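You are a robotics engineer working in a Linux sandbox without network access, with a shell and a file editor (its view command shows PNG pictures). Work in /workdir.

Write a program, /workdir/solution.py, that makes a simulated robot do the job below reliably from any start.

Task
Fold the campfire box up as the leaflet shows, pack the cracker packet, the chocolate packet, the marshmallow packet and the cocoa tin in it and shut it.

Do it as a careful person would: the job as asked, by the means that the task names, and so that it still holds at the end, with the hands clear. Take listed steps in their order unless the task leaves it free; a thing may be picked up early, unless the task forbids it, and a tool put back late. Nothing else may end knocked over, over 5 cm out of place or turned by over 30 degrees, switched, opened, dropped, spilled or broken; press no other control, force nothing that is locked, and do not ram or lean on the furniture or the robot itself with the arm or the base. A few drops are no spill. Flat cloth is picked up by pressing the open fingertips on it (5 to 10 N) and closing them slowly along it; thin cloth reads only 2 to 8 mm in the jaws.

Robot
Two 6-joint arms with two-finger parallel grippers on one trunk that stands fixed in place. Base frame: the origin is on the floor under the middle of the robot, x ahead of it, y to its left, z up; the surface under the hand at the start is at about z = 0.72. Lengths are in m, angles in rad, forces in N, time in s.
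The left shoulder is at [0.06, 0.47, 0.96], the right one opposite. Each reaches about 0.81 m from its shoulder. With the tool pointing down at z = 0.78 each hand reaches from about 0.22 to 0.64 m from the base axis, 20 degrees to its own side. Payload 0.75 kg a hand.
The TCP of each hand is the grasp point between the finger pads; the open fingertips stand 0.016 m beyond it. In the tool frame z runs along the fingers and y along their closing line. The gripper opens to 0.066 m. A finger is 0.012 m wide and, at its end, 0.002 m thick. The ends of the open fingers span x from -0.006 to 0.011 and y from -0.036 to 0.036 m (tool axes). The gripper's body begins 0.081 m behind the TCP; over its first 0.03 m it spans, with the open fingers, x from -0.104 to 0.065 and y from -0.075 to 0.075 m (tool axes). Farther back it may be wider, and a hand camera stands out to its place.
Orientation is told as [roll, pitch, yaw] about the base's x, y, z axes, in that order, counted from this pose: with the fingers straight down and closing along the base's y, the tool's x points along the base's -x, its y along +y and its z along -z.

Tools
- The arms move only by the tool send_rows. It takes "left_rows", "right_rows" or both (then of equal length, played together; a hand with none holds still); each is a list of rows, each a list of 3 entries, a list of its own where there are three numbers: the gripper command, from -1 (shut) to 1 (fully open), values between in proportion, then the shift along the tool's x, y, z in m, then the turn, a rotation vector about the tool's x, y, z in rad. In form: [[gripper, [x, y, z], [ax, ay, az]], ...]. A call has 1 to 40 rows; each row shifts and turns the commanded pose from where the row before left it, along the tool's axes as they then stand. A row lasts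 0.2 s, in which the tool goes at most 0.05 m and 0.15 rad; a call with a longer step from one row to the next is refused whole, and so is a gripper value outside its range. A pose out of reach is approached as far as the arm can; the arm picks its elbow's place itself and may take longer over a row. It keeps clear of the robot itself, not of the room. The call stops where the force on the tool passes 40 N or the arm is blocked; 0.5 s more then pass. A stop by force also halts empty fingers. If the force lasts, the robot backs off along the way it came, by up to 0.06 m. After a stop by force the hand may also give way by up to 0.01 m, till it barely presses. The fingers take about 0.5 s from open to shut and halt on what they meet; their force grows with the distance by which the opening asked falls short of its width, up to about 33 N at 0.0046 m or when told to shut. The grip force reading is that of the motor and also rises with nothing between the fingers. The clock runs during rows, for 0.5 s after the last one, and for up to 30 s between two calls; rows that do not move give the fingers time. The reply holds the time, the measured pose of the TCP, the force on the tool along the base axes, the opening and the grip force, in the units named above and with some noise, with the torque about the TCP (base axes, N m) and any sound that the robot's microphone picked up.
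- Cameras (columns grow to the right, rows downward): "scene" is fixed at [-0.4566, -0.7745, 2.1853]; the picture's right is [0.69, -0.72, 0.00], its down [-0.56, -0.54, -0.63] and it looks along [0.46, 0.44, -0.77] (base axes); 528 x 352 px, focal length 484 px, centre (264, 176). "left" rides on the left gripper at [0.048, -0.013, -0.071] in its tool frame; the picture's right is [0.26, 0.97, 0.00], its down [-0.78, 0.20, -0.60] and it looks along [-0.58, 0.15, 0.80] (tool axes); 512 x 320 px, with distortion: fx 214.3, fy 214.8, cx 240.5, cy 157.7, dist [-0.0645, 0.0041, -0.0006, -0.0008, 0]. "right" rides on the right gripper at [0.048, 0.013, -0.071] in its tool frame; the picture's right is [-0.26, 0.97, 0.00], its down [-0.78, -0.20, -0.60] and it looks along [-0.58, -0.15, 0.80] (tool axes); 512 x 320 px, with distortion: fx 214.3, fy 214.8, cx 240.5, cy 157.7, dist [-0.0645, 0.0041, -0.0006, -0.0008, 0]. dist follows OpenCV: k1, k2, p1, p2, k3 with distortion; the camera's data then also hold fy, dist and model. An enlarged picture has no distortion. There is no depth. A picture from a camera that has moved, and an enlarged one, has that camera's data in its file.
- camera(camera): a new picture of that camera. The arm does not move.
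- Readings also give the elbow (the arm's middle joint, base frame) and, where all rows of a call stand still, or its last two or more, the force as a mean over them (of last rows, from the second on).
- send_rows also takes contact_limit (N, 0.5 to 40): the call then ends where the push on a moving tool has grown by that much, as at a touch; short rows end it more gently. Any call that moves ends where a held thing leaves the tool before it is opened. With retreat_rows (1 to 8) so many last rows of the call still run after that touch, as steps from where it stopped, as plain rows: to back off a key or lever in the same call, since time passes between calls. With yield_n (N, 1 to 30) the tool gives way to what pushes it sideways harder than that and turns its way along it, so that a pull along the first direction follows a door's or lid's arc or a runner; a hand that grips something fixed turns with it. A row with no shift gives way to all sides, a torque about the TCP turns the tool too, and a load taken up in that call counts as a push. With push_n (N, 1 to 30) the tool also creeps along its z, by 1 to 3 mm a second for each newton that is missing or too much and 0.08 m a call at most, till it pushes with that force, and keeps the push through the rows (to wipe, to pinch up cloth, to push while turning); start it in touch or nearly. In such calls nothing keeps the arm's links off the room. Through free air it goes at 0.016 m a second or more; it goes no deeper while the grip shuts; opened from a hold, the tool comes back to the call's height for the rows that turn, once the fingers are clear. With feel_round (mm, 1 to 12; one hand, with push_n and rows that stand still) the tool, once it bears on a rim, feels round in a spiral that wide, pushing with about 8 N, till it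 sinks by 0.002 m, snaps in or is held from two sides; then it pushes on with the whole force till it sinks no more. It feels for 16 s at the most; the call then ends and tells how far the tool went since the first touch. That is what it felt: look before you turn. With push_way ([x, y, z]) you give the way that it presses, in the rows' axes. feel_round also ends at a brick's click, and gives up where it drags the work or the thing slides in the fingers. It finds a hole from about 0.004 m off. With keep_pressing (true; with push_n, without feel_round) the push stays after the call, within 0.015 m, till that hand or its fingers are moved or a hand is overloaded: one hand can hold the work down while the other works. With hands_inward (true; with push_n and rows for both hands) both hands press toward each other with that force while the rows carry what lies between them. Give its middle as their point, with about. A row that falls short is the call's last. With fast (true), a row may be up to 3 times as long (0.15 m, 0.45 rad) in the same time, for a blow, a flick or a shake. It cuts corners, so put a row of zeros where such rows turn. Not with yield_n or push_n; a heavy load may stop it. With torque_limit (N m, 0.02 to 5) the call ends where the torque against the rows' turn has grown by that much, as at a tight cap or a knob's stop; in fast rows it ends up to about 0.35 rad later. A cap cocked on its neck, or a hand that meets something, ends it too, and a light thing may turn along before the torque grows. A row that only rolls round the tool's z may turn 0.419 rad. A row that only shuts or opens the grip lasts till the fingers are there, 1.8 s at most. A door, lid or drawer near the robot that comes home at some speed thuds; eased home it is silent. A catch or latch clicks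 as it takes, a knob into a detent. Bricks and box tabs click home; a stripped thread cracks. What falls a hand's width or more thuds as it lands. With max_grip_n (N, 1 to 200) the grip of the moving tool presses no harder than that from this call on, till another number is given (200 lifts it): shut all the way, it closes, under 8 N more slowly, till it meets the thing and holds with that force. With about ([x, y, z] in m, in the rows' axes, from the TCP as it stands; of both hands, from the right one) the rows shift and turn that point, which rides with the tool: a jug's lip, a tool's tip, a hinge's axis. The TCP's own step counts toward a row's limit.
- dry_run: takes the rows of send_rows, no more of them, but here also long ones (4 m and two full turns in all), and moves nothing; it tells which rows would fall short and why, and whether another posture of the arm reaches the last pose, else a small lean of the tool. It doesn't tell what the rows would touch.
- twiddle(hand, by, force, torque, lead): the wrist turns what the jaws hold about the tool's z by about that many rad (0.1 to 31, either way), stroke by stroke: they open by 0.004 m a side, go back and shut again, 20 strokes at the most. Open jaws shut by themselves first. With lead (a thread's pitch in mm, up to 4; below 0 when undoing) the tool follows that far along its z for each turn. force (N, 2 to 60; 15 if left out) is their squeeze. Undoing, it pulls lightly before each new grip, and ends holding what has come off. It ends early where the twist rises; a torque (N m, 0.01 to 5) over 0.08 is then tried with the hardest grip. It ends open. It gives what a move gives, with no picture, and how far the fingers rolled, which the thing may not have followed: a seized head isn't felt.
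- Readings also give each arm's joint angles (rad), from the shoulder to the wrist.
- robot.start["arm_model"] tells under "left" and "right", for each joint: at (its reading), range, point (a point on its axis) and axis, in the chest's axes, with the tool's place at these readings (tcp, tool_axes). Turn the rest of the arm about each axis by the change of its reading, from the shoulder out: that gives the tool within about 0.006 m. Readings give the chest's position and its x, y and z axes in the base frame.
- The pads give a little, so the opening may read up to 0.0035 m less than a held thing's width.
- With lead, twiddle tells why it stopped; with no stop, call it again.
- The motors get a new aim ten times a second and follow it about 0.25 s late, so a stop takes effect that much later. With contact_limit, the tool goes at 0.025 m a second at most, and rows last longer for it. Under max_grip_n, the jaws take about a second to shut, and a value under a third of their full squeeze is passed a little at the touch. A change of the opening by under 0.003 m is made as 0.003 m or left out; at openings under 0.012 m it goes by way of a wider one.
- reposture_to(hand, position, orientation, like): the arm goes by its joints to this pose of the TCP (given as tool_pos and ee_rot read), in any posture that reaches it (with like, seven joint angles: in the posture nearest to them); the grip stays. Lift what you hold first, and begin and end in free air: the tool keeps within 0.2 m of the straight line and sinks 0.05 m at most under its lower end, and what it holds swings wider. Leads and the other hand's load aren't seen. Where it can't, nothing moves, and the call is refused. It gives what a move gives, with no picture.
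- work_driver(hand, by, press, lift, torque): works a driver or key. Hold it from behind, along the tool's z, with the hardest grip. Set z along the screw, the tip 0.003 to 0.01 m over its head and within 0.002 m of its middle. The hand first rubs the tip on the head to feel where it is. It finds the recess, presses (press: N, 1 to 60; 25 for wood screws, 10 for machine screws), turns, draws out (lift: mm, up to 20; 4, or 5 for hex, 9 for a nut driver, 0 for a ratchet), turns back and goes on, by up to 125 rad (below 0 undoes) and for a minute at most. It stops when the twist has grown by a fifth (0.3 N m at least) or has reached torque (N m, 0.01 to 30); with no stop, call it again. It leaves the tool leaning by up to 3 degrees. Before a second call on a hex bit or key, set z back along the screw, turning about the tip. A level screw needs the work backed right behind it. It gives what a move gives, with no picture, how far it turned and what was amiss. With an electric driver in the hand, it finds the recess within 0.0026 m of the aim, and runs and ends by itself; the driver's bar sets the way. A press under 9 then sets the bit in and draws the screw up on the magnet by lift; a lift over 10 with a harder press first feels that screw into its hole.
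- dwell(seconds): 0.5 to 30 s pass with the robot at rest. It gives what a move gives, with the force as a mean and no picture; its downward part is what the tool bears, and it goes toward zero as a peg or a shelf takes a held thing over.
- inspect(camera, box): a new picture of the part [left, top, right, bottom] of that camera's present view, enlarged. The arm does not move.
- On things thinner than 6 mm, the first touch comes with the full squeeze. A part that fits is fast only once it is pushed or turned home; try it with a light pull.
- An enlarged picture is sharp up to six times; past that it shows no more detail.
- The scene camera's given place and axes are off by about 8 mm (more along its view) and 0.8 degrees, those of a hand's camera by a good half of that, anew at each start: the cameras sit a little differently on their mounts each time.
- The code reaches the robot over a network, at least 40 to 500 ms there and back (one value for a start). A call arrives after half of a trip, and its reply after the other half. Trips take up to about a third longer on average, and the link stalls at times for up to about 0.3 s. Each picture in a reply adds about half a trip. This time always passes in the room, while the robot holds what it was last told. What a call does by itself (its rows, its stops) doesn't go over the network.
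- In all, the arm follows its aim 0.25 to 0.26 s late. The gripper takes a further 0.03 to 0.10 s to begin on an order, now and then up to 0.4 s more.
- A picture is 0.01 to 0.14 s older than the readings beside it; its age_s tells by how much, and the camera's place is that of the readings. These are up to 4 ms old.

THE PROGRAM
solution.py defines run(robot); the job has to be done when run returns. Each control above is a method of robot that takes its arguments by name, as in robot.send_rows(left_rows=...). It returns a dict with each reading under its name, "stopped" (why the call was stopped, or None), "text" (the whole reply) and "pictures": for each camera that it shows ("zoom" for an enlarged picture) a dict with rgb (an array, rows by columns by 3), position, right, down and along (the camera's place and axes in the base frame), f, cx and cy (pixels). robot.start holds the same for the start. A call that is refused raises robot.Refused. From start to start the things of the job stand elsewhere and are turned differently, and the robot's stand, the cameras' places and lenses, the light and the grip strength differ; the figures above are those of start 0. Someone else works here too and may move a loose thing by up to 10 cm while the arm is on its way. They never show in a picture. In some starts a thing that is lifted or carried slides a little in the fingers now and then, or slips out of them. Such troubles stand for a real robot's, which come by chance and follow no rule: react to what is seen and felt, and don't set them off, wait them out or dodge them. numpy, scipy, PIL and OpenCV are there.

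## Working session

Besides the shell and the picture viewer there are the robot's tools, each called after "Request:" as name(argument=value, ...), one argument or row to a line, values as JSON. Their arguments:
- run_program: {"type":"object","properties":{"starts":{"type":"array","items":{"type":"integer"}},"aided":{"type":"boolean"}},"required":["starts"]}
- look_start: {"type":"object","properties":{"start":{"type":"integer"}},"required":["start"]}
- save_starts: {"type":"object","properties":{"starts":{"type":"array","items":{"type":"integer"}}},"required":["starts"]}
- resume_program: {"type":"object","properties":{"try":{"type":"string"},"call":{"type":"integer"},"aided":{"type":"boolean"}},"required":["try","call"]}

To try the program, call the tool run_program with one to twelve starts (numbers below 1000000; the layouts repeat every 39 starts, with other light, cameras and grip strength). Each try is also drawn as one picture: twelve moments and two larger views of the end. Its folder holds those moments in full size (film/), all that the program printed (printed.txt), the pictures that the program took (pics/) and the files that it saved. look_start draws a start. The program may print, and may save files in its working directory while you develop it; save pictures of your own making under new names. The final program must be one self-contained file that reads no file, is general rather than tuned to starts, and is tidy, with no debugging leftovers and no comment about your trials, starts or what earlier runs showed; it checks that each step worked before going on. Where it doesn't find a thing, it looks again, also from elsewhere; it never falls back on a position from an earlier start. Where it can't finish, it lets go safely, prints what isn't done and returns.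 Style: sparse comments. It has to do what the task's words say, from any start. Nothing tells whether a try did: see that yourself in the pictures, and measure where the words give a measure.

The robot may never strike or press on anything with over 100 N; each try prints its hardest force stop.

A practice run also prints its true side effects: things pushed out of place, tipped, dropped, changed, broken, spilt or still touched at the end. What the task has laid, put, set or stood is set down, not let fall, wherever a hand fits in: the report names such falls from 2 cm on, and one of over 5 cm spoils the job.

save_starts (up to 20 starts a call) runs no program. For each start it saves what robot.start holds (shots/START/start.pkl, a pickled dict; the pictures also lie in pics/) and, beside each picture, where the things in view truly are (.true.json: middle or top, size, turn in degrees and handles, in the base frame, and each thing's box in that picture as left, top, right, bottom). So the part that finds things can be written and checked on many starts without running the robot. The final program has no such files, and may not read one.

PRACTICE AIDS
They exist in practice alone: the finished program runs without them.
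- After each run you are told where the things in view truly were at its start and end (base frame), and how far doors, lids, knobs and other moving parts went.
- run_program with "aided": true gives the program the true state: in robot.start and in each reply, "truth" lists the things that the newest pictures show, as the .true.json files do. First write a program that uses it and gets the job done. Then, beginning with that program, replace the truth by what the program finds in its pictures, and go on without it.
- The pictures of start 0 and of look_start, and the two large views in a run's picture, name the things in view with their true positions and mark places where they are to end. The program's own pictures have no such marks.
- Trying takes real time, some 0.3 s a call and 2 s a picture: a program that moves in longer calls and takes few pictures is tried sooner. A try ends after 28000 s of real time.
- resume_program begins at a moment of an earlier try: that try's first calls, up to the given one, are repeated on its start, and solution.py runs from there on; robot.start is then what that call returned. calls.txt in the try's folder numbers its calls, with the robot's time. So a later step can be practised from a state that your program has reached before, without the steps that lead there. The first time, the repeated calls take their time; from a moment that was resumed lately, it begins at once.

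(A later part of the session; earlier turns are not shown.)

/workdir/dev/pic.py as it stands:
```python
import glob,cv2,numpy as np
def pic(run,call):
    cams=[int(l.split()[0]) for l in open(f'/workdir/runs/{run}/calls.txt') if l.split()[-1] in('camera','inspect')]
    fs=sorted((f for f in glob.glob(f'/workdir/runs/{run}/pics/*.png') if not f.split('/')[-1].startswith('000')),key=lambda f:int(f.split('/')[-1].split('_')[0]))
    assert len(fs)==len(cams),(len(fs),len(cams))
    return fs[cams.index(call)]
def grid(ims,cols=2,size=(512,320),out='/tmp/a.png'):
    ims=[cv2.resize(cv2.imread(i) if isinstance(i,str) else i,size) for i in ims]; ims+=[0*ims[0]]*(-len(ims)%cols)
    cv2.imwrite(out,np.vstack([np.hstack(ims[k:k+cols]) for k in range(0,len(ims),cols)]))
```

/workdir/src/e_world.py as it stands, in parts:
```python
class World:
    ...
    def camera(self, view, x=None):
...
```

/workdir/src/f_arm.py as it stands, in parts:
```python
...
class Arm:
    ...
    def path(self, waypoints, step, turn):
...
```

View /tmp/a.png

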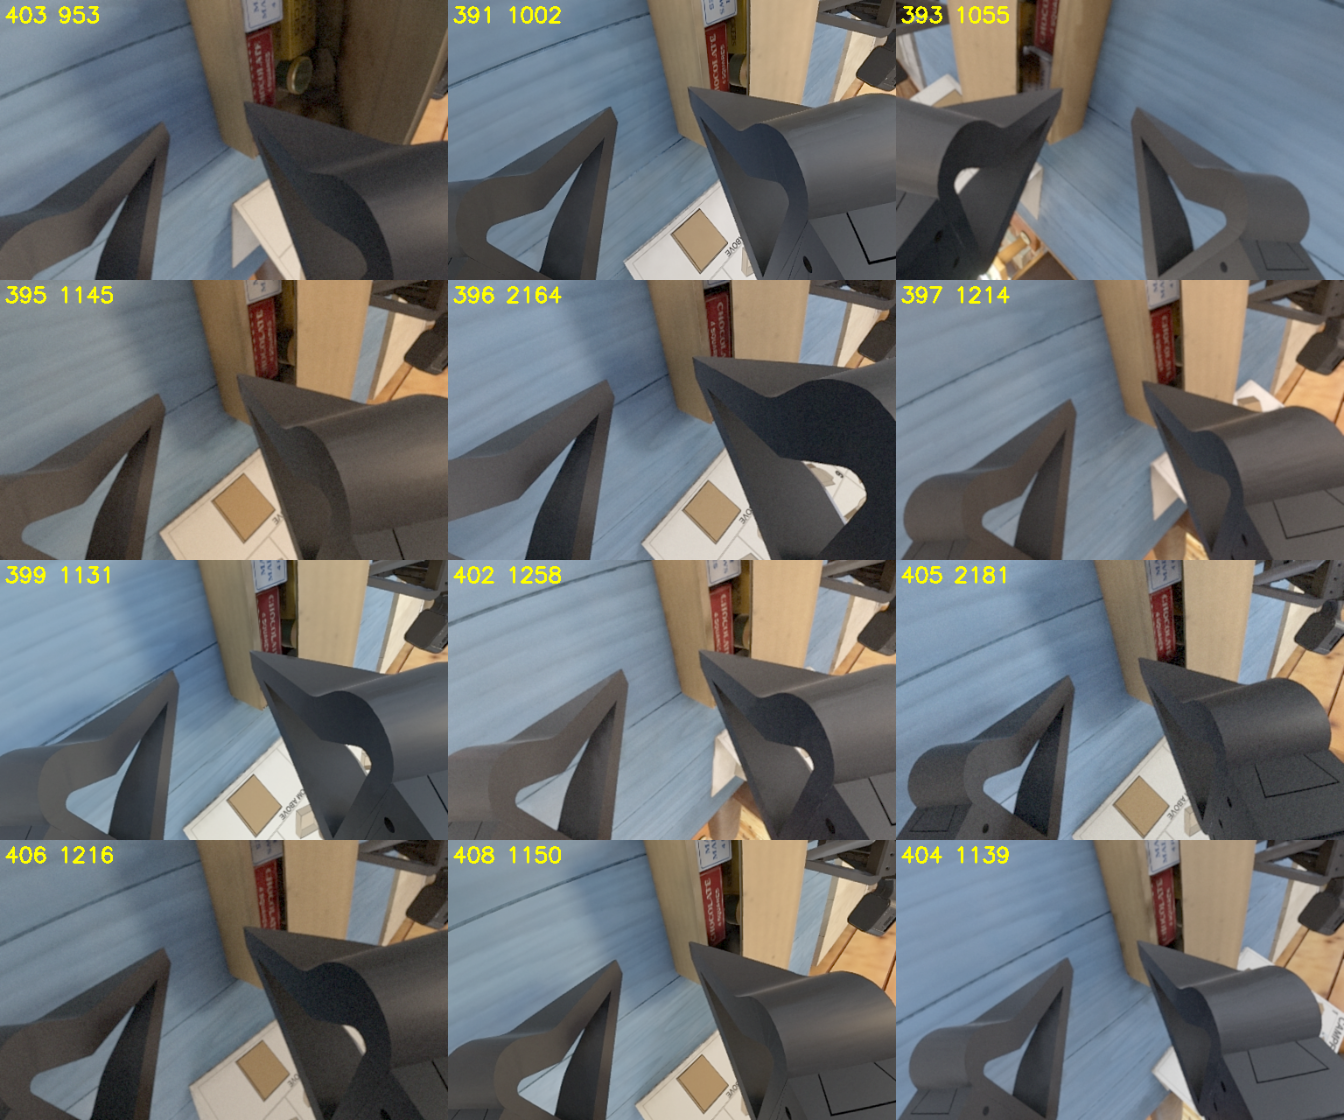

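```bash
cd /workdir; python - <<'E'
import sys; sys.path.insert(0,'dev')
from pic import *
r='092_start403'
f=cv2.imread(f'runs/{r}/film/10_1970s.png'); print(f.shape); h,w=f.shape[:2]
ims=[f[int(h*.15):int(h*.65),int(w*.25):int(w*.75)],pic(r,903),pic(r,911)]
for s in (391,397,404):
    q=f'092_start{s}'
    L=[l.split() for l in open(f'runs/{q}/calls.txt')]
    d=[int(l[0]) for l in L if l[-1]=='dwell'][-1]
    c=[int(l[0]) for l in L if l[-1]=='camera' and int(l[0])<d][-2]; ims.append(pic(q,c))
grid(ims,2,(640,400))
E
sed -n '900,953p' runs/092_start403/calls.txt | awk '{printf "%s:%.1f:%s ", $1,$2-p,substr($4,1,1); p=$2} END{print ""}'; sed -n '1086,1139p' runs/092_start404/calls.txt | awk '{printf "%s:%.1f:%s ", $1,$2-p,substr($4,1,1); p=$2} END{print ""}'
```

```text
(400, 640, 3)
900:1901.1:i 901:0.7:c 902:7.3:s 903:0.2:i 904:0.7:i 905:6.4:s 906:0.3:c 907:1.1:s 908:1.0:s 909:2.0:s 910:5.8:s 911:0.2:c 912:2.0:s 913:2.9:s 914:7.7:s 915:1.7:s 916:4.7:s 917:2.8:s 918:1.4:s 919:1.8:s 920:1.7:s 921:1.9:s 922:2.0:s 923:2.0:s 924:1.7:s 925:2.0:s 926:1.6:s 927:1.3:s 928:1.8:s 929:1.2:s 930:1.1:s 931:1.1:s 932:1.2:s 933:1.2:s 934:1.2:s 935:1.3:s 936:1.4:s 937:1.2:s 938:1.1:s 939:1.2:s 940:1.1:s 941:1.2:s 942:0.9:s 943:1.2:s 944:1.1:s 945:1.5:s 946:1.2:s 947:1.2:s 948:1.6:s 949:1.4:s 950:1.2:s 951:0.9:s 952:1.1:s 953:0.3:c 
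1086:2347.7:i 1087:0.8:c 1088:6.6:s 1089:0.4:i 1090:0.7:i 1091:6.7:s 1092:0.4:c 1093:1.2:s 1094:1.0:s 1095:2.0:s 1096:3.7:s 1097:0.3:c 1098:2.1:s 1099:2.7:s 1100:7.2:s 1101:1.8:s 1102:5.6:s 1103:2.8:s 1104:1.4:s 1105:2.0:s 1106:1.7:s 1107:1.9:s 1108:2.3:s 1109:2.0:s 1110:1.8:s 1111:2.1:s 1112:1.5:s 1113:1.4:s 1114:2.0:s 1115:1.3:s 1116:1.0:s 1117:1.1:s 1118:1.3:s 1119:1.2:s 1120:1.2:s 1121:1.6:s 1122:1.4:s 1123:1.3:s 1124:1.2:s 1125:1.2:s 1126:1.2:s 1127:1.2:s 1128:1.1:s 1129:1.0:s 1130:1.0:s 1131:1.7:s 1132:1.0:s 1133:1.1:s 1134:1.7:s 1135:1.3:s 1136:1.1:s 1137:1.0:s 1138:1.0:s 1139:0.3:c 
```

View /tmp/a.png

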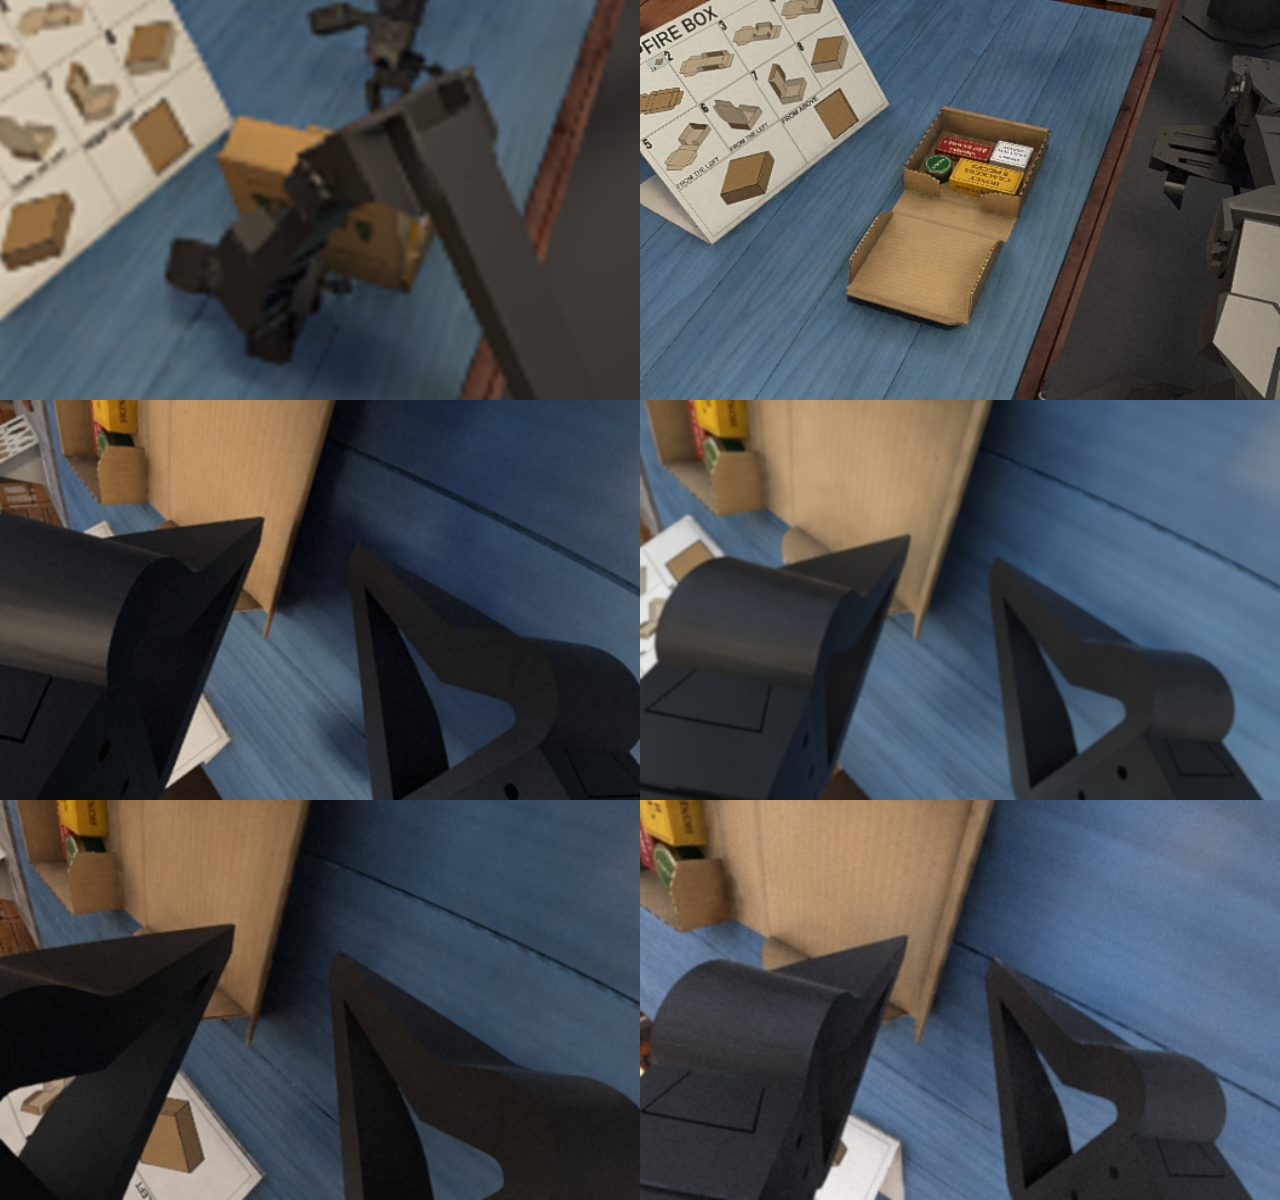

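```bash
cd /workdir; cat > solution.py <<'E'
def show(r):
    for t in r.get('truth',[]):
        if any(k in str(t.get('name','')) for k in ('flap','lid','back wall')) or t.get('name')=='campfire box': print({k:v for k,v in t.items() if k not in('box','size')})
def run(robot):
    s=robot.start
    for k in s:
        if k.startswith(('left_','right_')): print(k,s[k])
    r=robot.inspect(camera='scene',box=[200,90,360,230]); show(r)
    robot.camera(camera='scene'); robot.camera(camera='right'); robot.camera(camera='left')
E
```

```text
(no output)
```

Request:
resume_program(
  try="092_start403",
  call=944,
  aided=true,
)

```text
start 403: the program ran to its end; ended at 1988 s after 4 calls; force stops 0; side effects: campfire lid is still touched; campfire roll is still touched; campfire flap is still touched; picture: runs/093_start403/film.png
truly, at the start (base frame, m): campfire box middle [0.466, 0.004, 0.721], turned -3.0 degrees; cracker packet middle [0.642, -0.325, 0.734], turned 53.0 degrees; campfire box inside top [0.466, 0.006, 0.723], turned -3.0 degrees; chocolate packet middle [0.383, -0.305, 0.729], turned -78.0 degrees; marshmallow packet middle [0.656, 0.338, 0.734], turned -101.0 degrees; cocoa tin middle [0.354, 0.445, 0.734], turned -46.0 degrees; campfire box left lid wing middle [0.372, 0.231, 0.721], turned to 0.0 degrees (shut 90.0, open 0.0); campfire box left front ear middle [0.344, -0.102, 0.721], turned to -0.0 degrees (shut 90.0, open 0.0); campfire box left back ear middle [0.356, 0.122, 0.721], turned to 0.0 degrees (shut 90.0, open 0.0); campfire box lid middle [0.478, 0.222, 0.721], turned to 0.0 degrees (shut 90.0, open 0.0); campfire box back wall middle [0.472, 0.116, 0.721], turned to -0.0 degrees (shut 90.0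, open 0.0); campfire box inner wall middle [0.457, -0.164, 0.721], turned to -0.0 degrees (shut 90.0, open 0.0); campfire box wall top middle [0.459, -0.136, 0.721], turned to -0.0 degrees (shut 90.0, open 0.0); campfire box front wall middle [0.46, -0.107, 0.721], turned to -0.0 degrees (shut 90.0, open 0.0); campfire box left side middle [0.35, 0.011, 0.721], turned to 0.0 degrees (shut 90.0, open 0.0); campfire box lid flap middle [0.484, 0.324, 0.721], turned to 0.0 degrees (shut 90.0, open 0.0)
truly, at the end (base frame, m): campfire box middle [0.399, -0.017, 0.721], turned 0.0 degrees; cracker packet middle [0.373, 0.018, 0.737], turned 0.0 degrees; campfire box inside top [0.399, -0.015, 0.723], turned 0.0 degrees; chocolate packet middle [0.431, -0.044, 0.732], turned -180.0 degrees; marshmallow packet middle [0.352, -0.046, 0.737], turned 180.0 degrees; cocoa tin middle [0.454, 0.019, 0.737], turned -105.0 degrees; campfire box wall top middle [0.399, -0.1, 0.771], turned to 94.3 degrees (shut 90.0, open 0.0); campfire box inner wall middle [0.399, -0.096, 0.746], turned to 84.9 degrees (shut 90.0, open 0.0); campfire box front wall middle [0.399, -0.104, 0.747], turned to 89.5 degrees (shut 90.0, open 0.0); campfire box back wall middle [0.399, 0.07, 0.747], turned to 90.5 degrees (shut 90.0, open 0.0); campfire box lid middle [0.399, 0.003, 0.819], turned to 53.7 degrees (shut 90.0, open 0.0); campfire box right back ear middle [0.463, 0.066, 0.746], turned to 90.4 degrees (shut 90.0, open 0.0); campfire box left back ear middle [0.336, 0.067, 0.747], turned to 90.0 degrees (shut 90.0, open 0.0); campfire box lid flap middle [0.399, -0.077, 0.882], turned to -12.1 degrees (shut 90.0, open 0.0); campfire box right lid wing middle [0.486, -0.011, 0.805], turned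 to 89.1 degrees (shut 90.0, open 0.0); campfire box left lid wing middle [0.313, -0.011, 0.805], turned to 93.1 degrees (shut 90.0, open 0.0)
truly, parts that move: campfire box left lid wing turns from 90 (shut) to 0 (open) degrees: 0 at the start, 0 to 155.8 on the way, 93.1 at the end; campfire box left front ear turns from 90 (shut) to 0 (open) degrees: -0 at the start, -34.2 to 163.8 on the way, 89.6 at the end; campfire box left back ear turns from 90 (shut) to 0 (open) degrees: 0 at the start, -34.7 to 162.5 on the way, 90 at the end; campfire box lid turns from 90 (shut) to 0 (open) degrees: 0 at the start, -1.2 to 53.7 on the way, 53.7 at the end; campfire box back wall turns from 90 (shut) to 0 (open) degrees: -0 at the start, -0.9 to 90.5 on the way, 90.5 at the end; campfire box inner wall turns from 90 (shut) to 0 (open) degrees: -0 at the start, -0 to 109.4 on the way, 84.9 at the end; campfire box wall top turns from 90 (shut) to 0 (open) degrees: -0 at the start, -0 to 98.3 on the way, 94.3 at the end; campfire box front wall turns from 90 (shut) to 0 (open) degrees: -0 at the start, -0 to 90.8 on the way, 89.5 at the end
left_tool_pos [0.4065, 0.0615, 0.7919]
left_ee_rot [-0.805, 0.038, 0.035]
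left_ft_force [4.7, -0.7, 11.5]
left_torque [-0.43, 0.24, -0.12]
left_opening 0.066
left_finger_force 0.4
left_joint angles [0.651, 0.688, 0.0, 1.726, 1.337, 0.632, -0.401]
left_elbow [0.2481, 0.327, 1.1539]
right_tool_pos [0.4077, -0.0994, 0.7854]
right_ee_rot [0.695, 0.008, -0.003]
right_ft_force [1.5, 0.7, 11.7]
right_torque [0.01, 0.05, 0.03]
right_opening 0.0
right_finger_force 25.5
right_joint angles [0.607, 0.642, 0.0, 1.78, 1.154, 0.616, -0.332]
right_elbow [0.2469, -0.34, 1.1651]
{'name': 'campfire box', 'centre': [0.399, -0.017, 0.721], 'yaw': 0.0, 'tilt': 0, 'foot_top_z': [0.72, 0.723]}
{'name': 'campfire box back wall', 'centre': [0.399, 0.07, 0.747], 'moves': 'turns', 'axis': [1.0, 0.0, 0.0], 'pivot': [0.399, 0.07, 0.721], 'now': 90.5, 'shut_open': [90.0, 0.0]}
{'name': 'campfire box lid', 'centre': [0.399, 0.003, 0.819], 'moves': 'turns', 'axis': [1.0, 0.0, 0.0], 'pivot': [0.399, 0.069, 0.771], 'now': 53.5, 'shut_open': [90.0, 0.0]}
{'name': 'campfire box lid flap', 'centre': [0.399, -0.077, 0.882], 'handles': [[0.399, -0.086, 0.892]], 'moves': 'turns', 'axis': [1.0, 0.0, 0.0], 'pivot': [0.399, -0.062, 0.867], 'now': -11.1, 'shut_open': [90.0, 0.0]}
```

```bash
cd /workdir; cp dev/solution_092.py solution.py; ls runs/093*/pics; python - <<'E'
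import sys,glob; sys.path.insert(0,'dev')
from pic import *
fs=sorted(glob.glob('runs/093_start403/pics/*.png'))[-4:]
grid([(255*(cv2.imread(f)/255.)**0.7).astype('u1') for f in fs],2,(640,420))
E
```

```text
1013_zoom.json
1013_zoom.png
1014_scene.json
1014_scene.png
1015_right.json
1015_right.png
1016_left.json
1016_left.png
```

View /tmp/a.png

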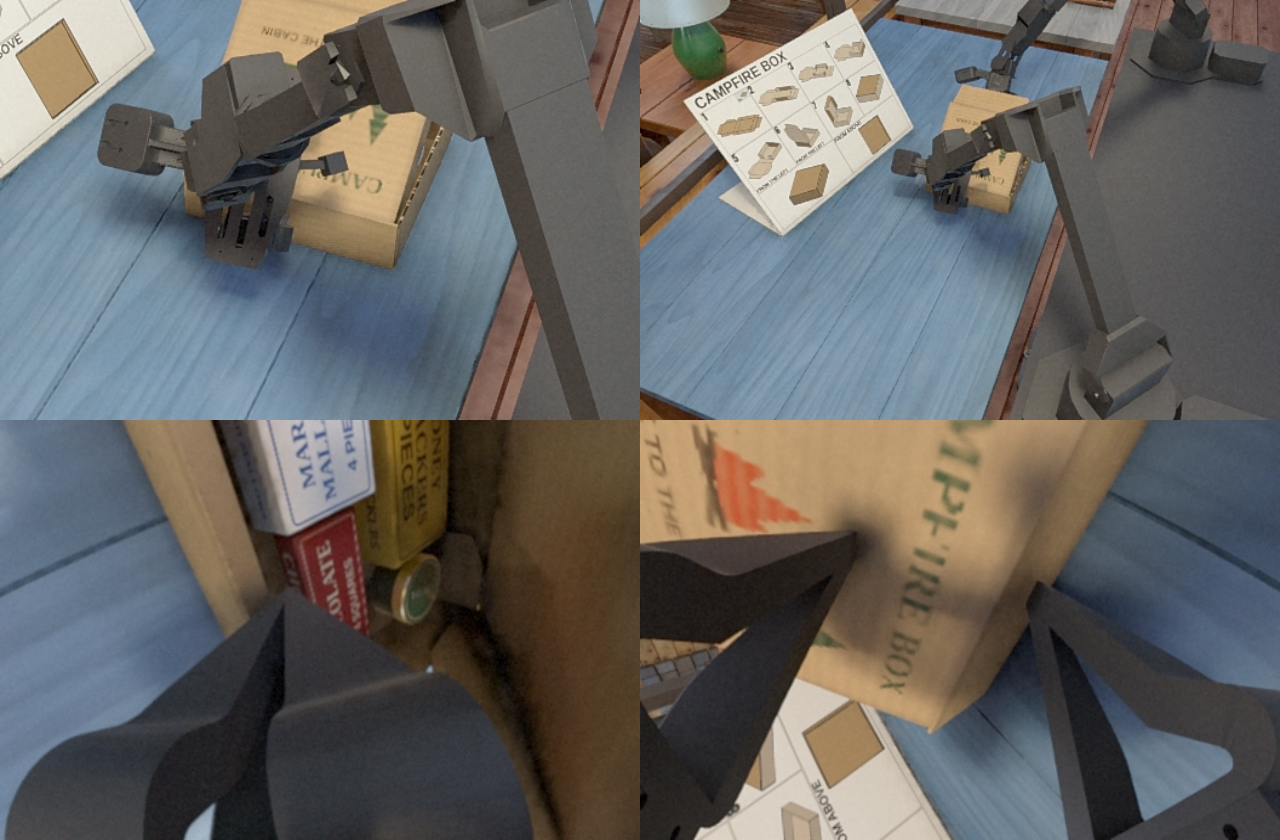

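```bash
cd /workdir; cmp solution.py dev/solution_092.py && echo same
for s in 26 31 33; do echo "== $s"; awk '/travel:steady/{f=1} f' runs/090_start$s/out.txt | sed -E 's/ e\[[^]]*\]//g; s/ T[-0-9.]+//; s/ (lbe|rbe|lfe|rfe|ls|rs|lw|rw|llw|rlw|fw|iw|wt)=[-0-9]+//g' | awk 'NR<=6 || (NR>=36 && NR<=50)' | cut -c1-130; done | head -70
```

```text
same
== 26
#1010 2003 travel:steady r A[-5.4 69.4 -38.1] B[-5.4 69.4] o0.0 S23 F[2 3 3] b[-0 4 1]  
  VIEW 1011 right ok n71 1.00 front=90 top=90 inner=89 flap=59 | b[-1 0 0]
#1012 2004 trace r A[-4.5 63.6 -38.1] B[-4.5 63.6] o0.0 S23 F[4 5 3] b[-1 0 0]  
#1013 2005 trace r A[-3.8 58.3 -37.8] B[-3.8 58.3] o0.0 S22 F[1 -0 3] b[-1 0 0]  
#1014 2006 steady r A[-6.3 54.0 -38.2] B[-6.3 54.0] o0.0 S23 F[4 2 20] b[-1 1 0]  
#1015 2012 travel:raise_lid l A[228.6 64.7 -30.7] B[257.9 47.3] o34.1 S0 F[0 -2 3] lf=58 b[-1 1 0]  
#1045 2064 trace l A[-31.0 97.1 -43.8] B[16.4 51.6] o65.7 S0 F[6 -4 4] bw=90 l=36 b[-0 3 1]  
#1046 2065 trace l A[-37.1 92.2 -43.8] B[10.3 46.8] o65.7 S0 F[7 -5 4] bw=90 l=44 lf=54 b[-0 3 1]  
#1047 2066 trace l A[-42.1 87.8 -43.7] B[5.3 42.4] o65.7 S0 F[7 -5 4] bw=90 l=50 lf=54 b[-0 3 1]  
#1048 2067 trace l A[-45.2 84.4 -44.1] B[2.2 38.5] o66.0 S0 F[5 -3 5] bw=90 l=55 lf=54 b[-0 3 1]  
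#1049 2068 trace l A[-44.8 78.5 -44.3] B[2.4 32.4] o66.0 S0 F[-0 1 4] bw=90 l=60 lf=54 b[-0 3 1]  
#1050 2069 trace r[-0 -81 55] F[6 4 -4] o0 bw=90 l=61 lf=54 b[-0 3 1]  
#1051 2070 trace r[-1 -84 58] F[6 4 -6] o0 bw=90 l=61 lf=54 b[-0 3 1]  
#1052 2071 trace r[0 -91 63] F[6 5 -6] o0 bw=90 l=61 lf=54 b[-0 3 1]  
#1053 2073 trace r[0 -117 71] F[6 5 -5] o0 bw=90 l=61 lf=54 b[-0 3 1]  
#1054 2074 lay_lid r[-0 -157 83] F[6 4 -5] o40 bw=90 l=62 lf=54 b[-0 3 1]  
#1055 2075 trace l A[-47.5 74.8 -43.9] B[-0.1 29.0] o65.9 S0 F[4 -6 4] bw=90 l=65 lf=54 b[2 1 1]  
#1056 2076 trace l A[-47.3 74.6 -44.2] B[0.0 28.6] o66.0 S0 F[-2 1 5] bw=90 l=65 lf=54 b[2 1 1]  
#1057 2076 trace l A[-45.4 73.0 -44.1] B[2.0 27.1] o66.0 S0 F[-3 2 2] bw=90 l=66 lf=54 b[2 1 1]  
  VIEW 1058 right ok n60 0.97 front=90 top=90 inner=89 back=90 lid=67 flap=57 | bw=90 l=66 lf=54 b[2 1 0]
#1059 2078 trace l A[-46.8 73.5 -43.8] B[0.7 27.9] o65.9 S0 F[5 -4 3] bw=90 l=65 lf=54 b[2 0 0]  
== 31
#887 1844 travel:steady r A[-5.0 68.2 -37.9] B[-5.0 68.2] o0.0 S23 F[3 4 2] b[2 6 1]  
  VIEW 888 right ok n56 0.98 front=90 top=90 inner=89 flap=54 | b[3 3 1]
#889 1846 trace r A[-3.5 63.9 -37.9] B[-3.5 63.9] o0.0 S24 F[4 4 4] b[3 3 1]  
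#890 1846 trace r A[-3.5 58.0 -38.1] B[-3.5 58.0] o0.0 S24 F[-0 -2 3] b[3 3 1]  
#891 1848 steady r A[-5.0 53.7 -38.0] B[-5.0 53.7] o0.0 S24 F[4 3 20] b[3 3 1]  
#892 1852 travel:raise_lid l A[233.5 62.6 -36.3] B[261.1 42.4] o34.2 S0 F[1 -1 3] lf=54 b[3 3 1]  
#922 1908 trace l A[-29.5 98.6 -44.1] B[17.7 52.8] o65.8 S0 F[6 -3 4] bw=90 l=35 b[6 6 -0]  
#923 1909 trace l A[-37.0 93.3 -44.2] B[10.0 47.7] o65.5 S0 F[6 -3 4] bw=90 l=44 lf=52 b[6 6 -0]  
#924 1910 trace l A[-42.0 88.6 -44.2] B[5.2 42.7] o65.8 S0 F[6 -4 4] bw=90 l=50 lf=52 b[6 6 -0]  
#925 1911 trace l A[-43.9 84.5 -44.4] B[3.3 38.3] o66.1 S0 F[8 -3 8] bw=90 l=55 lf=52 b[6 6 -0]  
#926 1912 trace l A[-43.8 79.4 -44.6] B[3.3 33.0] o66.1 S1 F[4 -0 6] bw=90 l=60 lf=52 b[6 6 -0]  
#927 1914 trace r[2 -83 55] F[1 1 -5] o0 bw=90 l=62 lf=52 b[3 3 -0]  
#928 1915 trace r[0 -85 58] F[6 5 -6] o0 bw=90 l=62 lf=52 b[3 3 -0]  
#929 1916 trace r[0 -91 64] F[6 5 -5] o0 bw=90 l=62 lf=52 b[3 3 -0]  
#930 1917 trace r[0 -116 72] F[6 4 -6] o0 bw=90 l=62 lf=52 b[3 3 -0]  
#931 1919 lay_lid r[2 -157 85] F[5 3 -5] o40 bw=90 l=62 lf=52 b[3 3 -0]  
#932 1920 trace l A[-48.6 76.6 -44.0] B[-1.3 30.9] o65.8 S0 F[4 -7 3] bw=90 l=63 lf=52 b[4 2 -0]  
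#933 1921 trace l A[-47.1 74.5 -44.4] B[0.2 28.3] o66.1 S1 F[-0 -1 4] bw=90 l=64 lf=52 b[4 2 -0]  
#934 1922 trace l A[-46.2 73.9 -44.4] B[1.1 27.7] o66.1 S1 F[-2 0 5] bw=90 l=64 lf=52 b[4 2 -0]  
  VIEW 935 right ok n60 0.97 front=90 top=90 inner=89 back=89 lid=66 flap=53 | bw=90 l=64 lf=52 b[4 4 0]
#936 1923 trace l A[-46.4 74.2 -44.3] B[0.7 28.3] o65.8 S0 F[5 -7 4] bw=90 l=64 lf=52 b[6 1 0]  
== 33
#1011 2366 travel:steady r A[-4.0 69.4 -38.4] B[-4.0 69.4] o0.0 S26 F[2 4 2] b[1 3 -0]  
  VIEW 1012 right ok n70 1.00 front=90 top=90 inner=89 flap=56 | b[2 1 -1]
#1013 2368 trace r A[-4.4 64.3 -38.3] B[-4.4 64.3] o0.0 S26 F[3 5 3] b[2 1 -1]  
#1014 2370 trace r A[-3.1 58.2 -38.2] B[-3.1 58.2] o0.0 S26 F[0 -2 2] b[2 1 -1]  
#1015 2372 steady r A[-4.6 53.7 -38.2] B[-4.6 53.7] o0.0 S25 F[7 4 18] b[3 2 -1]  
#1016 2376 travel:raise_lid l A[232.9 63.1 -33.9] B[261.2 44.1] o34.0 S0 F[1 -2 2] lf=54 b[3 2 -1]  
#1046 2439 trace l A[-30.4 97.4 -44.0] B[16.8 51.8] o65.6 S0 F[7 -4 4] bw=91 l=37 b[3 7 -1]  
#1047 2440 trace l A[-36.4 92.4 -43.9] B[10.8 46.9] o65.6 S0 F[6 -3 4] bw=91 l=45 lf=53 b[3 7 -1]  
#1048 2441 trace l A[-42.6 88.7 -44.1] B[4.5 43.1] o65.6 S0 F[7 -2 4] bw=91 l=52 lf=53 b[3 7 -1]  
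#1049 2442 trace l A[-43.1 84.6 -44.3] B[4.2 38.4] o66.0 S0 F[6 -2 7] bw=91 l=55 lf=53 b[3 7 -1]  
#1050 2444 trace l A[-42.8 79.2 -44.4] B[4.4 33.0] o66.0 S1 F[2 4 6] bw=91 l=60 lf=53 b[3 7 -1]  
#1051 2445 trace r[0 -81 56] F[1 2 -4] o0 bw=90 l=62 lf=53 b[2 4 -0]  
#1052 2446 trace r[-0 -83 60] F[6 5 -5] o0 bw=90 l=62 lf=52 b[2 4 -0]  
#1053 2448 trace r[-1 -90 64] F[6 5 -6] o0 bw=90 l=62 lf=52 b[2 4 -0]  
#1054 2450 trace r[0 -116 71] F[6 5 -6] o0 bw=90 l=63 lf=52 b[1 4 -0]  
#1055 2451 lay_lid r[-1 -157 85] F[6 3 -5] o40 bw=90 l=63 lf=52 b[1 4 -0]  
#1056 2453 trace l A[-47.1 76.2 -43.9] B[0.4 30.4] o66.0 S0 F[5 -7 3] bw=90 l=64 lf=52 b[2 3 -1]  
#1057 2454 trace l A[-47.4 75.2 -44.1] B[0.0 29.3] o66.0 S0 F[4 -5 5] bw=90 l=64 lf=52 b[2 2 -1]  
#1058 2455 trace l A[-46.7 74.3 -44.3] B[0.6 28.3] o66.0 S0 F[1 -3 4] bw=90 l=65 lf=52 b[2 2 -1]  
  VIEW 1059 right ok n60 0.97 front=90 top=90 inner=89 back=89 lid=66 flap=54 | bw=90 l=65 lf=52 b[4 1 -1]
#1060 2457 trace l A[-46.3 74.9 -44.1] B[1.0 28.9] o66.0 S0 F[0 -0 -4] bw=90 l=64 lf=52 b[4 1 -1]  
```

```bash
cd /workdir; for s in 396 405 391; do echo "== $s"; awk '$4=="dwell"{printf "D%s ", $1} $4=="inspect"{printf "i%s ", $1} $4=="camera"{printf "c%s ", $1} END{print ""}' runs/092_start$s/calls.txt; done
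```

```text
== 396
i7 i8 i9 c11 c13 c15 c17 c19 c21 c24 c26 c28 c30 c32 c34 i36 i37 c39 c41 c55 c57 c59 c73 c76 c78 c92 c94 c96 c110 i115 c117 c143 c167 c200 c230 c232 c237 c239 c261 c280 c312 c341 D365 c371 c373 c375 c380 c382 c404 i405 c408 i409 c412 c417 c419 D440 c444 c446 c471 i472 c474 i475 D497 c501 c503 c508 c511 c520 c530 c533 c542 c552 c555 c574 c591 c596 c655 i656 c658 c668 c690 c712 c742 c744 c762 c778 c780 c785 c787 c812 c848 c885 c911 c937 c957 c983 c1000 c1023 c1048 c1064 c1091 c1118 c1138 c1165 c1181 i1210 c1212 c1214 c1250 c1275 c1302 c1318 c1336 c1361 c1386 c1388 c1393 c1395 c1415 c1441 c1462 c1478 c1503 c1530 c1557 c1584 c1609 c1625 c1641 i1661 c1663 c1665 c1686 c1724 D1745 c1749 c1753 c1773 c1789 c1807 c1809 c1814 c1818 c1844 c1876 c1901 c1903 c1908 c1910 c1939 D1956 c1960 c1976 D1995 c1999 c2002 c2004 c2012 i2013 c2025 i2026 c2027 c2030 c2032 c2040 i2041 c2053 i2054 c2055 c2058 c2060 c2068 i2069 c2081 i2082 c2083 c2086 c2088 c2096 i2097 c2109 i2110 c2111 i2114 i2115 c2117 c2122 c2164 D2185 i2189 c2191 
== 405
i7 i8 i9 c11 c13 c15 c17 c19 c21 c24 c26 c28 c30 c32 c34 i36 i37 c39 c41 c55 c57 c59 c73 c76 c78 c92 c95 c117 c138 i143 c145 c173 c175 c177 c182 c184 c189 c191 c196 c198 c203 c205 c210 c212 c217 c219 c224 c226 c228 c233 c235 c240 c242 c247 c249 c254 c256 c261 c263 c268 c270 c275 c277 c279 c284 c286 c291 c293 c298 c300 c305 c307 c312 c314 c319 c321 c326 c328 c330 c335 c337 c342 c344 c349 i350 c354 c359 c361 c366 c368 c373 c375 c380 c382 c384 c389 c391 c396 c398 c403 c405 c410 c412 c417 c419 c424 c426 c431 c433 c435 c440 c442 c447 c449 c454 c456 c461 c463 c468 c470 c475 c477 c482 c484 c486 c491 c493 c498 c500 c505 c507 c512 c514 c519 c521 c526 c528 c533 c535 c537 c542 c544 c549 c551 c556 c558 c563 c565 c570 c572 c577 c579 c584 c586 c588 c593 c595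 c600 c604 c609 c611 c616 c618 c623 c625 c630 c632 c637 c640 c643 c648 c650 c655 c657 c662 c664 c669 c671 c676 c678 c683 c685 c690 c693 c696 c701 c703 c708 c710 c715 c717 c722 c724 c729 c731 c736 c738 c743 c746 c749 c754 c756 c761 c765 c770 c772 c777 c779 c784 c786 c791 c793 c798 c800 c802 c807 c809 c814 c816 c821 c823 c828 c830 c835 c837 c842 c844 c846 c851 c853 c858 c860 c865 c867 c872 c874 c879 c881 c886 c888 c893 c895 c897 c902 c904 c909 c911 c916 c918 c923 c925 c930 c932 c937 c939 c944 c946 c948 c953 c955 c960 c962 c967 c969 c974 c976 c981 c983 c988 c990 c995 c998 c1001 c1006 c1008 c1013 c1015 c1020 c1022 c1027 c1029 c1034 c1036 c1041 c1043 c1048 c1050 c1052 c1057 c1059 c1064 c1066 c1071 c1073 c1078 c1080 c1085 c1087 c1092 c1094 c1118 D1139 c1145 c1148 c1150 c1155 c1157 c1180 c1199 c1218 c1254 c1256 c1261 c1263 c1287 i1288 D1309 c1315 c1317 i1318 c1320 c1325 c1327 D1349 c1355 c1357 c1362 c1365 c1374 i1375 c1385 c1388 c1397 c1407 c1409 c1414 c1417 c1435 c1454 c1459 c1516 i1517 c1519 c1529 c1531 c1536 c1538 c1563 c1582 c1613 c1615 i1616 c1642 i1643 c1659 c1680 c1701 c1722 c1747 c1777 c1805 c1807 c1812 c1814 D1847 c1851 c1853 c1871 c1893 c1923 c1945 i1946 c1949 c1954 c1957 c1985 D2006 c2010 c2012 c2017 c2020 c2022 c2030 i2031 c2043 i2044 c2045 c2048 c2050 c2058 i2059 c2071 i2072 c2073 c2076 c2078 c2086 i2087 c2099 i2100 c2101 c2104 c2106 c2114 i2115 c2127 i2128 c2129 i2131 i2132 c2134 c2139 c2181 D2202 i2206 c2208 
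== 391
i7 i8 i9 c11 c13 c15 c17 c19 c21 c24 c26 c28 c30 c32 c34 i36 i37 c39 c41 c55 c57 c59 c73 c76 c98 c119 c149 c176 c178 c183 c186 c191 c193 c213 c244 c246 c277 c279 c284 c286 c291 c293 c298 c300 c305 c307 D331 c337 c339 c344 c346 D370 c374 c376 c381 c384 i385 c394 c404 c407 c416 c426 c429 c449 c454 c515 i516 c518 c528 c551 c579 c581 c603 c605 c610 c612 c633 c665 D684 c688 c690 c707 c729 c754 i755 c775 i776 c796 i797 c799 c804 c806 D831 c835 c838 c840 c848 i849 c861 i862 c863 c867 c869 c877 i878 c890 i891 c892 c895 c897 c905 i906 c918 i919 c920 c923 c927 c935 i936 c948 i949 c950 i952 i953 c955 c960 c1002 D1023 i1027 c1029 
```

```bash
cd /workdir; python - <<'E'
import sys; sys.path.insert(0,'dev')
from pic import *
r='092_start405'
ims=[]
for c in (143,173,175,177,182,184,189,191,196,349,350,354,1085,1092,1094):
    im=cv2.resize(cv2.imread(pic(r,c)),(512,320)); cv2.putText(im,f'{c}',(5,25),0,0.8,(0,255,255),2); ims.append(im)
grid(ims,3,(448,280))
E
```

```text
(no output)
```

View /tmp/a.png

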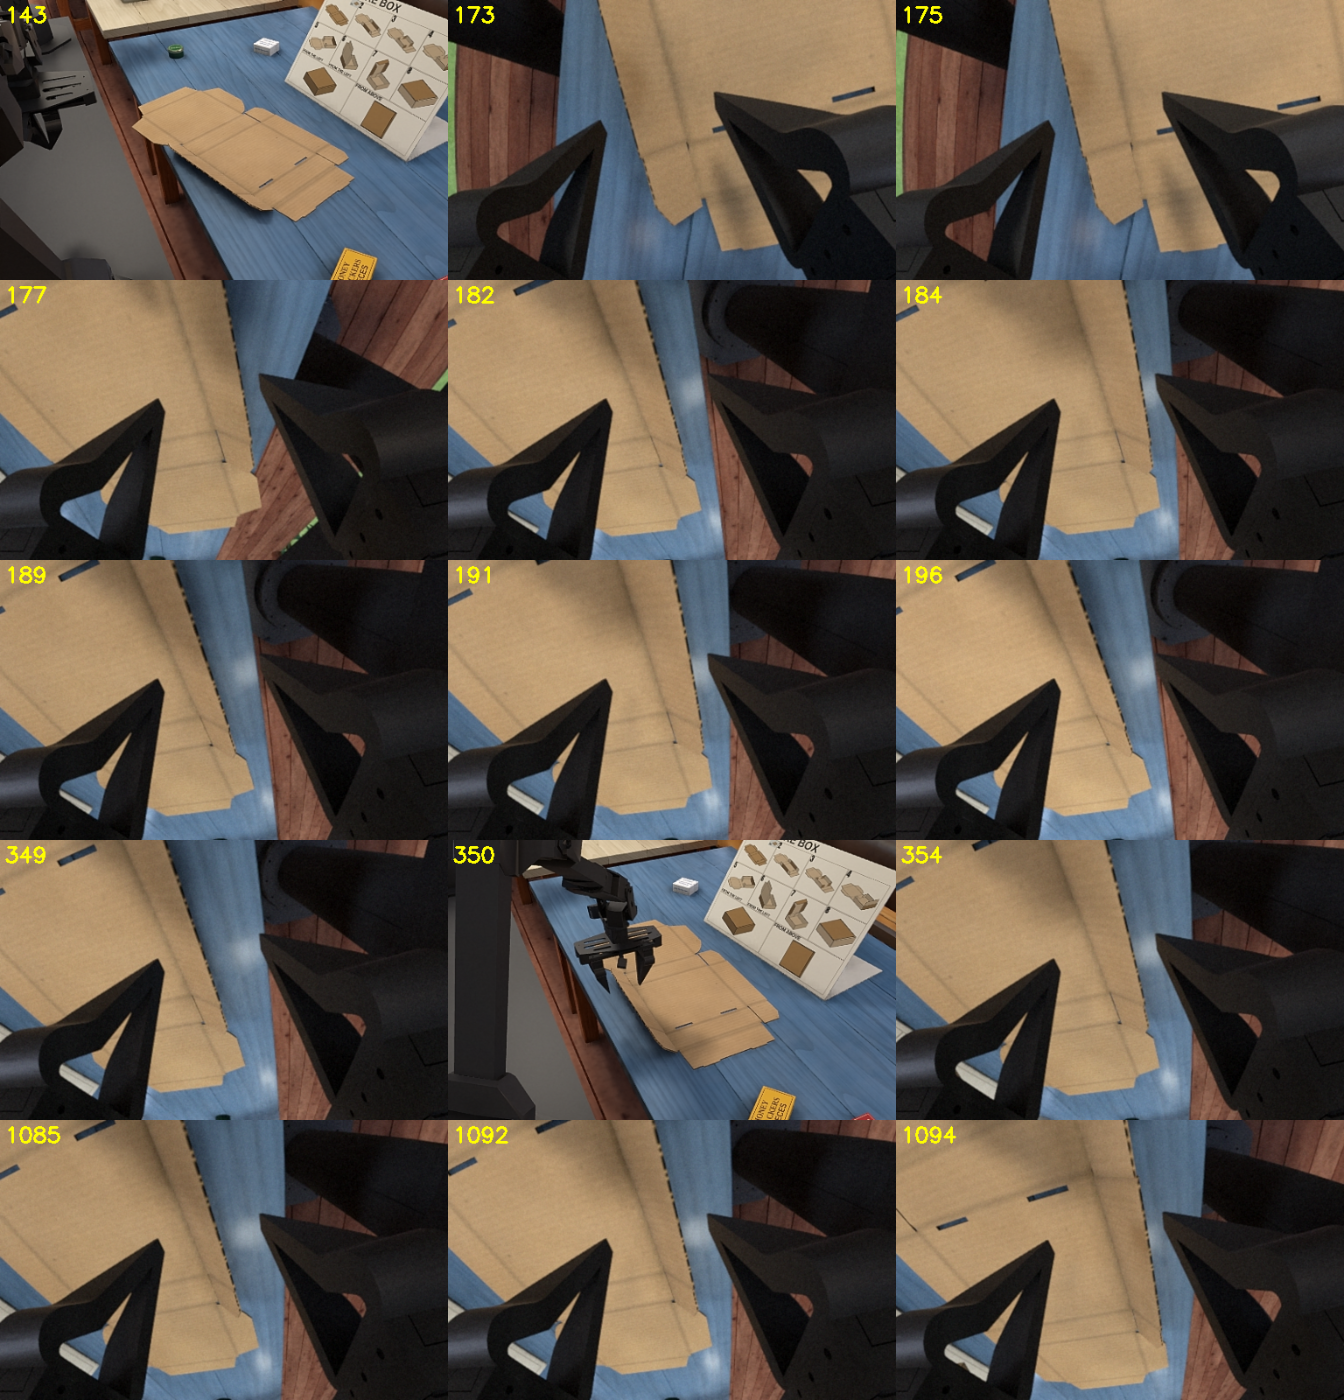

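```bash
cd /workdir; python - <<'E'
import sys; sys.path.insert(0,'dev')
from pic import *
r='092_start396'
ims=[]
for c in (668,744,787,812,848,911,1000,1118,1210,1214,1302,1395,1557,1665,1686,1724,1753,1818):
    im=cv2.resize(cv2.imread(pic(r,c)),(512,320)); cv2.putText(im,f'{c}',(5,25),0,0.8,(0,255,255),2); ims.append(im)
grid(ims,3,(448,280))
E
cat dev/flat.py | head -40
```

```text
import re,sys,glob,collections,numpy as np
rows=[]
for d in sorted(glob.glob('runs/08[1-9]_*/out.txt')+glob.glob('runs/09*/out.txt')):
    L=open(d).read().split('\n'); i=0; step=0
    while i<len(L):
        l=L[i]
        if l.startswith('CHECKPOINT'): step=l.split()[1]
        m=re.search(r' seat (\w) A\[(\S+) (\S+) (\S+)\] B',l)
        if m and float(m[4])<-2 and 'seat' not in L[i-1]:
            j=i; blk=[]
            while j<len(L) and 'VIEW' not in L[j]: blk.append(L[j]); j+=1
            ang=lambda s:dict((k,float(v)) for k,v in re.findall(r' (\w+)=(-?\d+)',s))
            keys={'make_room':['ls','rs'],'lock_front':['llw','rlw','lf'],'tuck_ears':['wt']}.get(step,[])
            a0=ang(blk[0]); pre=None; first=None
            for k,b in enumerate(blk):
                m2=re.search(r' move \w A\[(\S+) (\S+) (\S+)\]',b)
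                if m2 and float(m2[3])>5: pre=blk[k-1]; first=b; break
            if pre and keys:
                g=re.search(r'A\[(\S+) (\S+)\] B\[(\S+) (\S+)\] o(\S+) S(\d+) Fz(\S+)',pre)
                ks=[k for k in keys if a0.get(k,0)<6]
                top=max([ang(b).get(k,0) for b in blk for k in ks if ang(b).get(k,0)<80]+[0])
                tz=min(float(re.search(r'B\[\S+ (\S+)\]',b)[1]) for b in blk if ' seat ' in b)
                F=re.search(r'F\[(\S+) (\S+) (\S+)\]',first)
                if g: rows.append((d.split('/')[1],step,float(g[1]),float(g[3]),float(g[4])-tz,float(g[2])-float(g[4]),int(g[6]),float(g[7]),float(F[1]),top,m[1]))
            i=j
        i+=1
import pickle; pickle.dump(rows,open('/tmp/flat.pkl','wb'))
for step in ('make_room','lock_front'):
    R=[r for r in rows if r[1]==step]; A=np.array([r[2:10] for r in R]); ok=A[:,-1]>=22
    print(step,len(R),ok.mean().round(2))
    for name,col,bins in (('heel',0,[-30,-20,-17,-14,-12,-10,-8,0]),('toe u',1,[0,38,40,41,42,43,48,49,50,51,52,60]),('toe z',2,[-2,0.3,0.6,0.9,1.3,2,5]),('dz',3,[-3,1,1.8,2.2,2.6,3,6]),('S',4,[0,6,10,12,14,16,18,30]),('Fz',5,[0,18,21,23,25,40]),('Fu',6,[-20,0,3,6,9,12,30])):
        print('  ',name,' '.join('[%g:%g) %d/%d'%(a,b,ok[(A[:,col]>=a)&(A[:,col]<b)].sum(),((A[:,col]>=a)&(A[:,col]<b)).sum()) for a,b in zip(bins,bins[1:]) if ((A[:,col]>=a)&(A[:,col]<b)).any()))
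    c=collections.defaultdict(list)
    for r in R: c[r[0]].append(int(r[9]))
    print('  ',{k[1:].replace('_start',':'):v for k,v in c.items() if len(v)>3+(step=='lock_front')*2})
```

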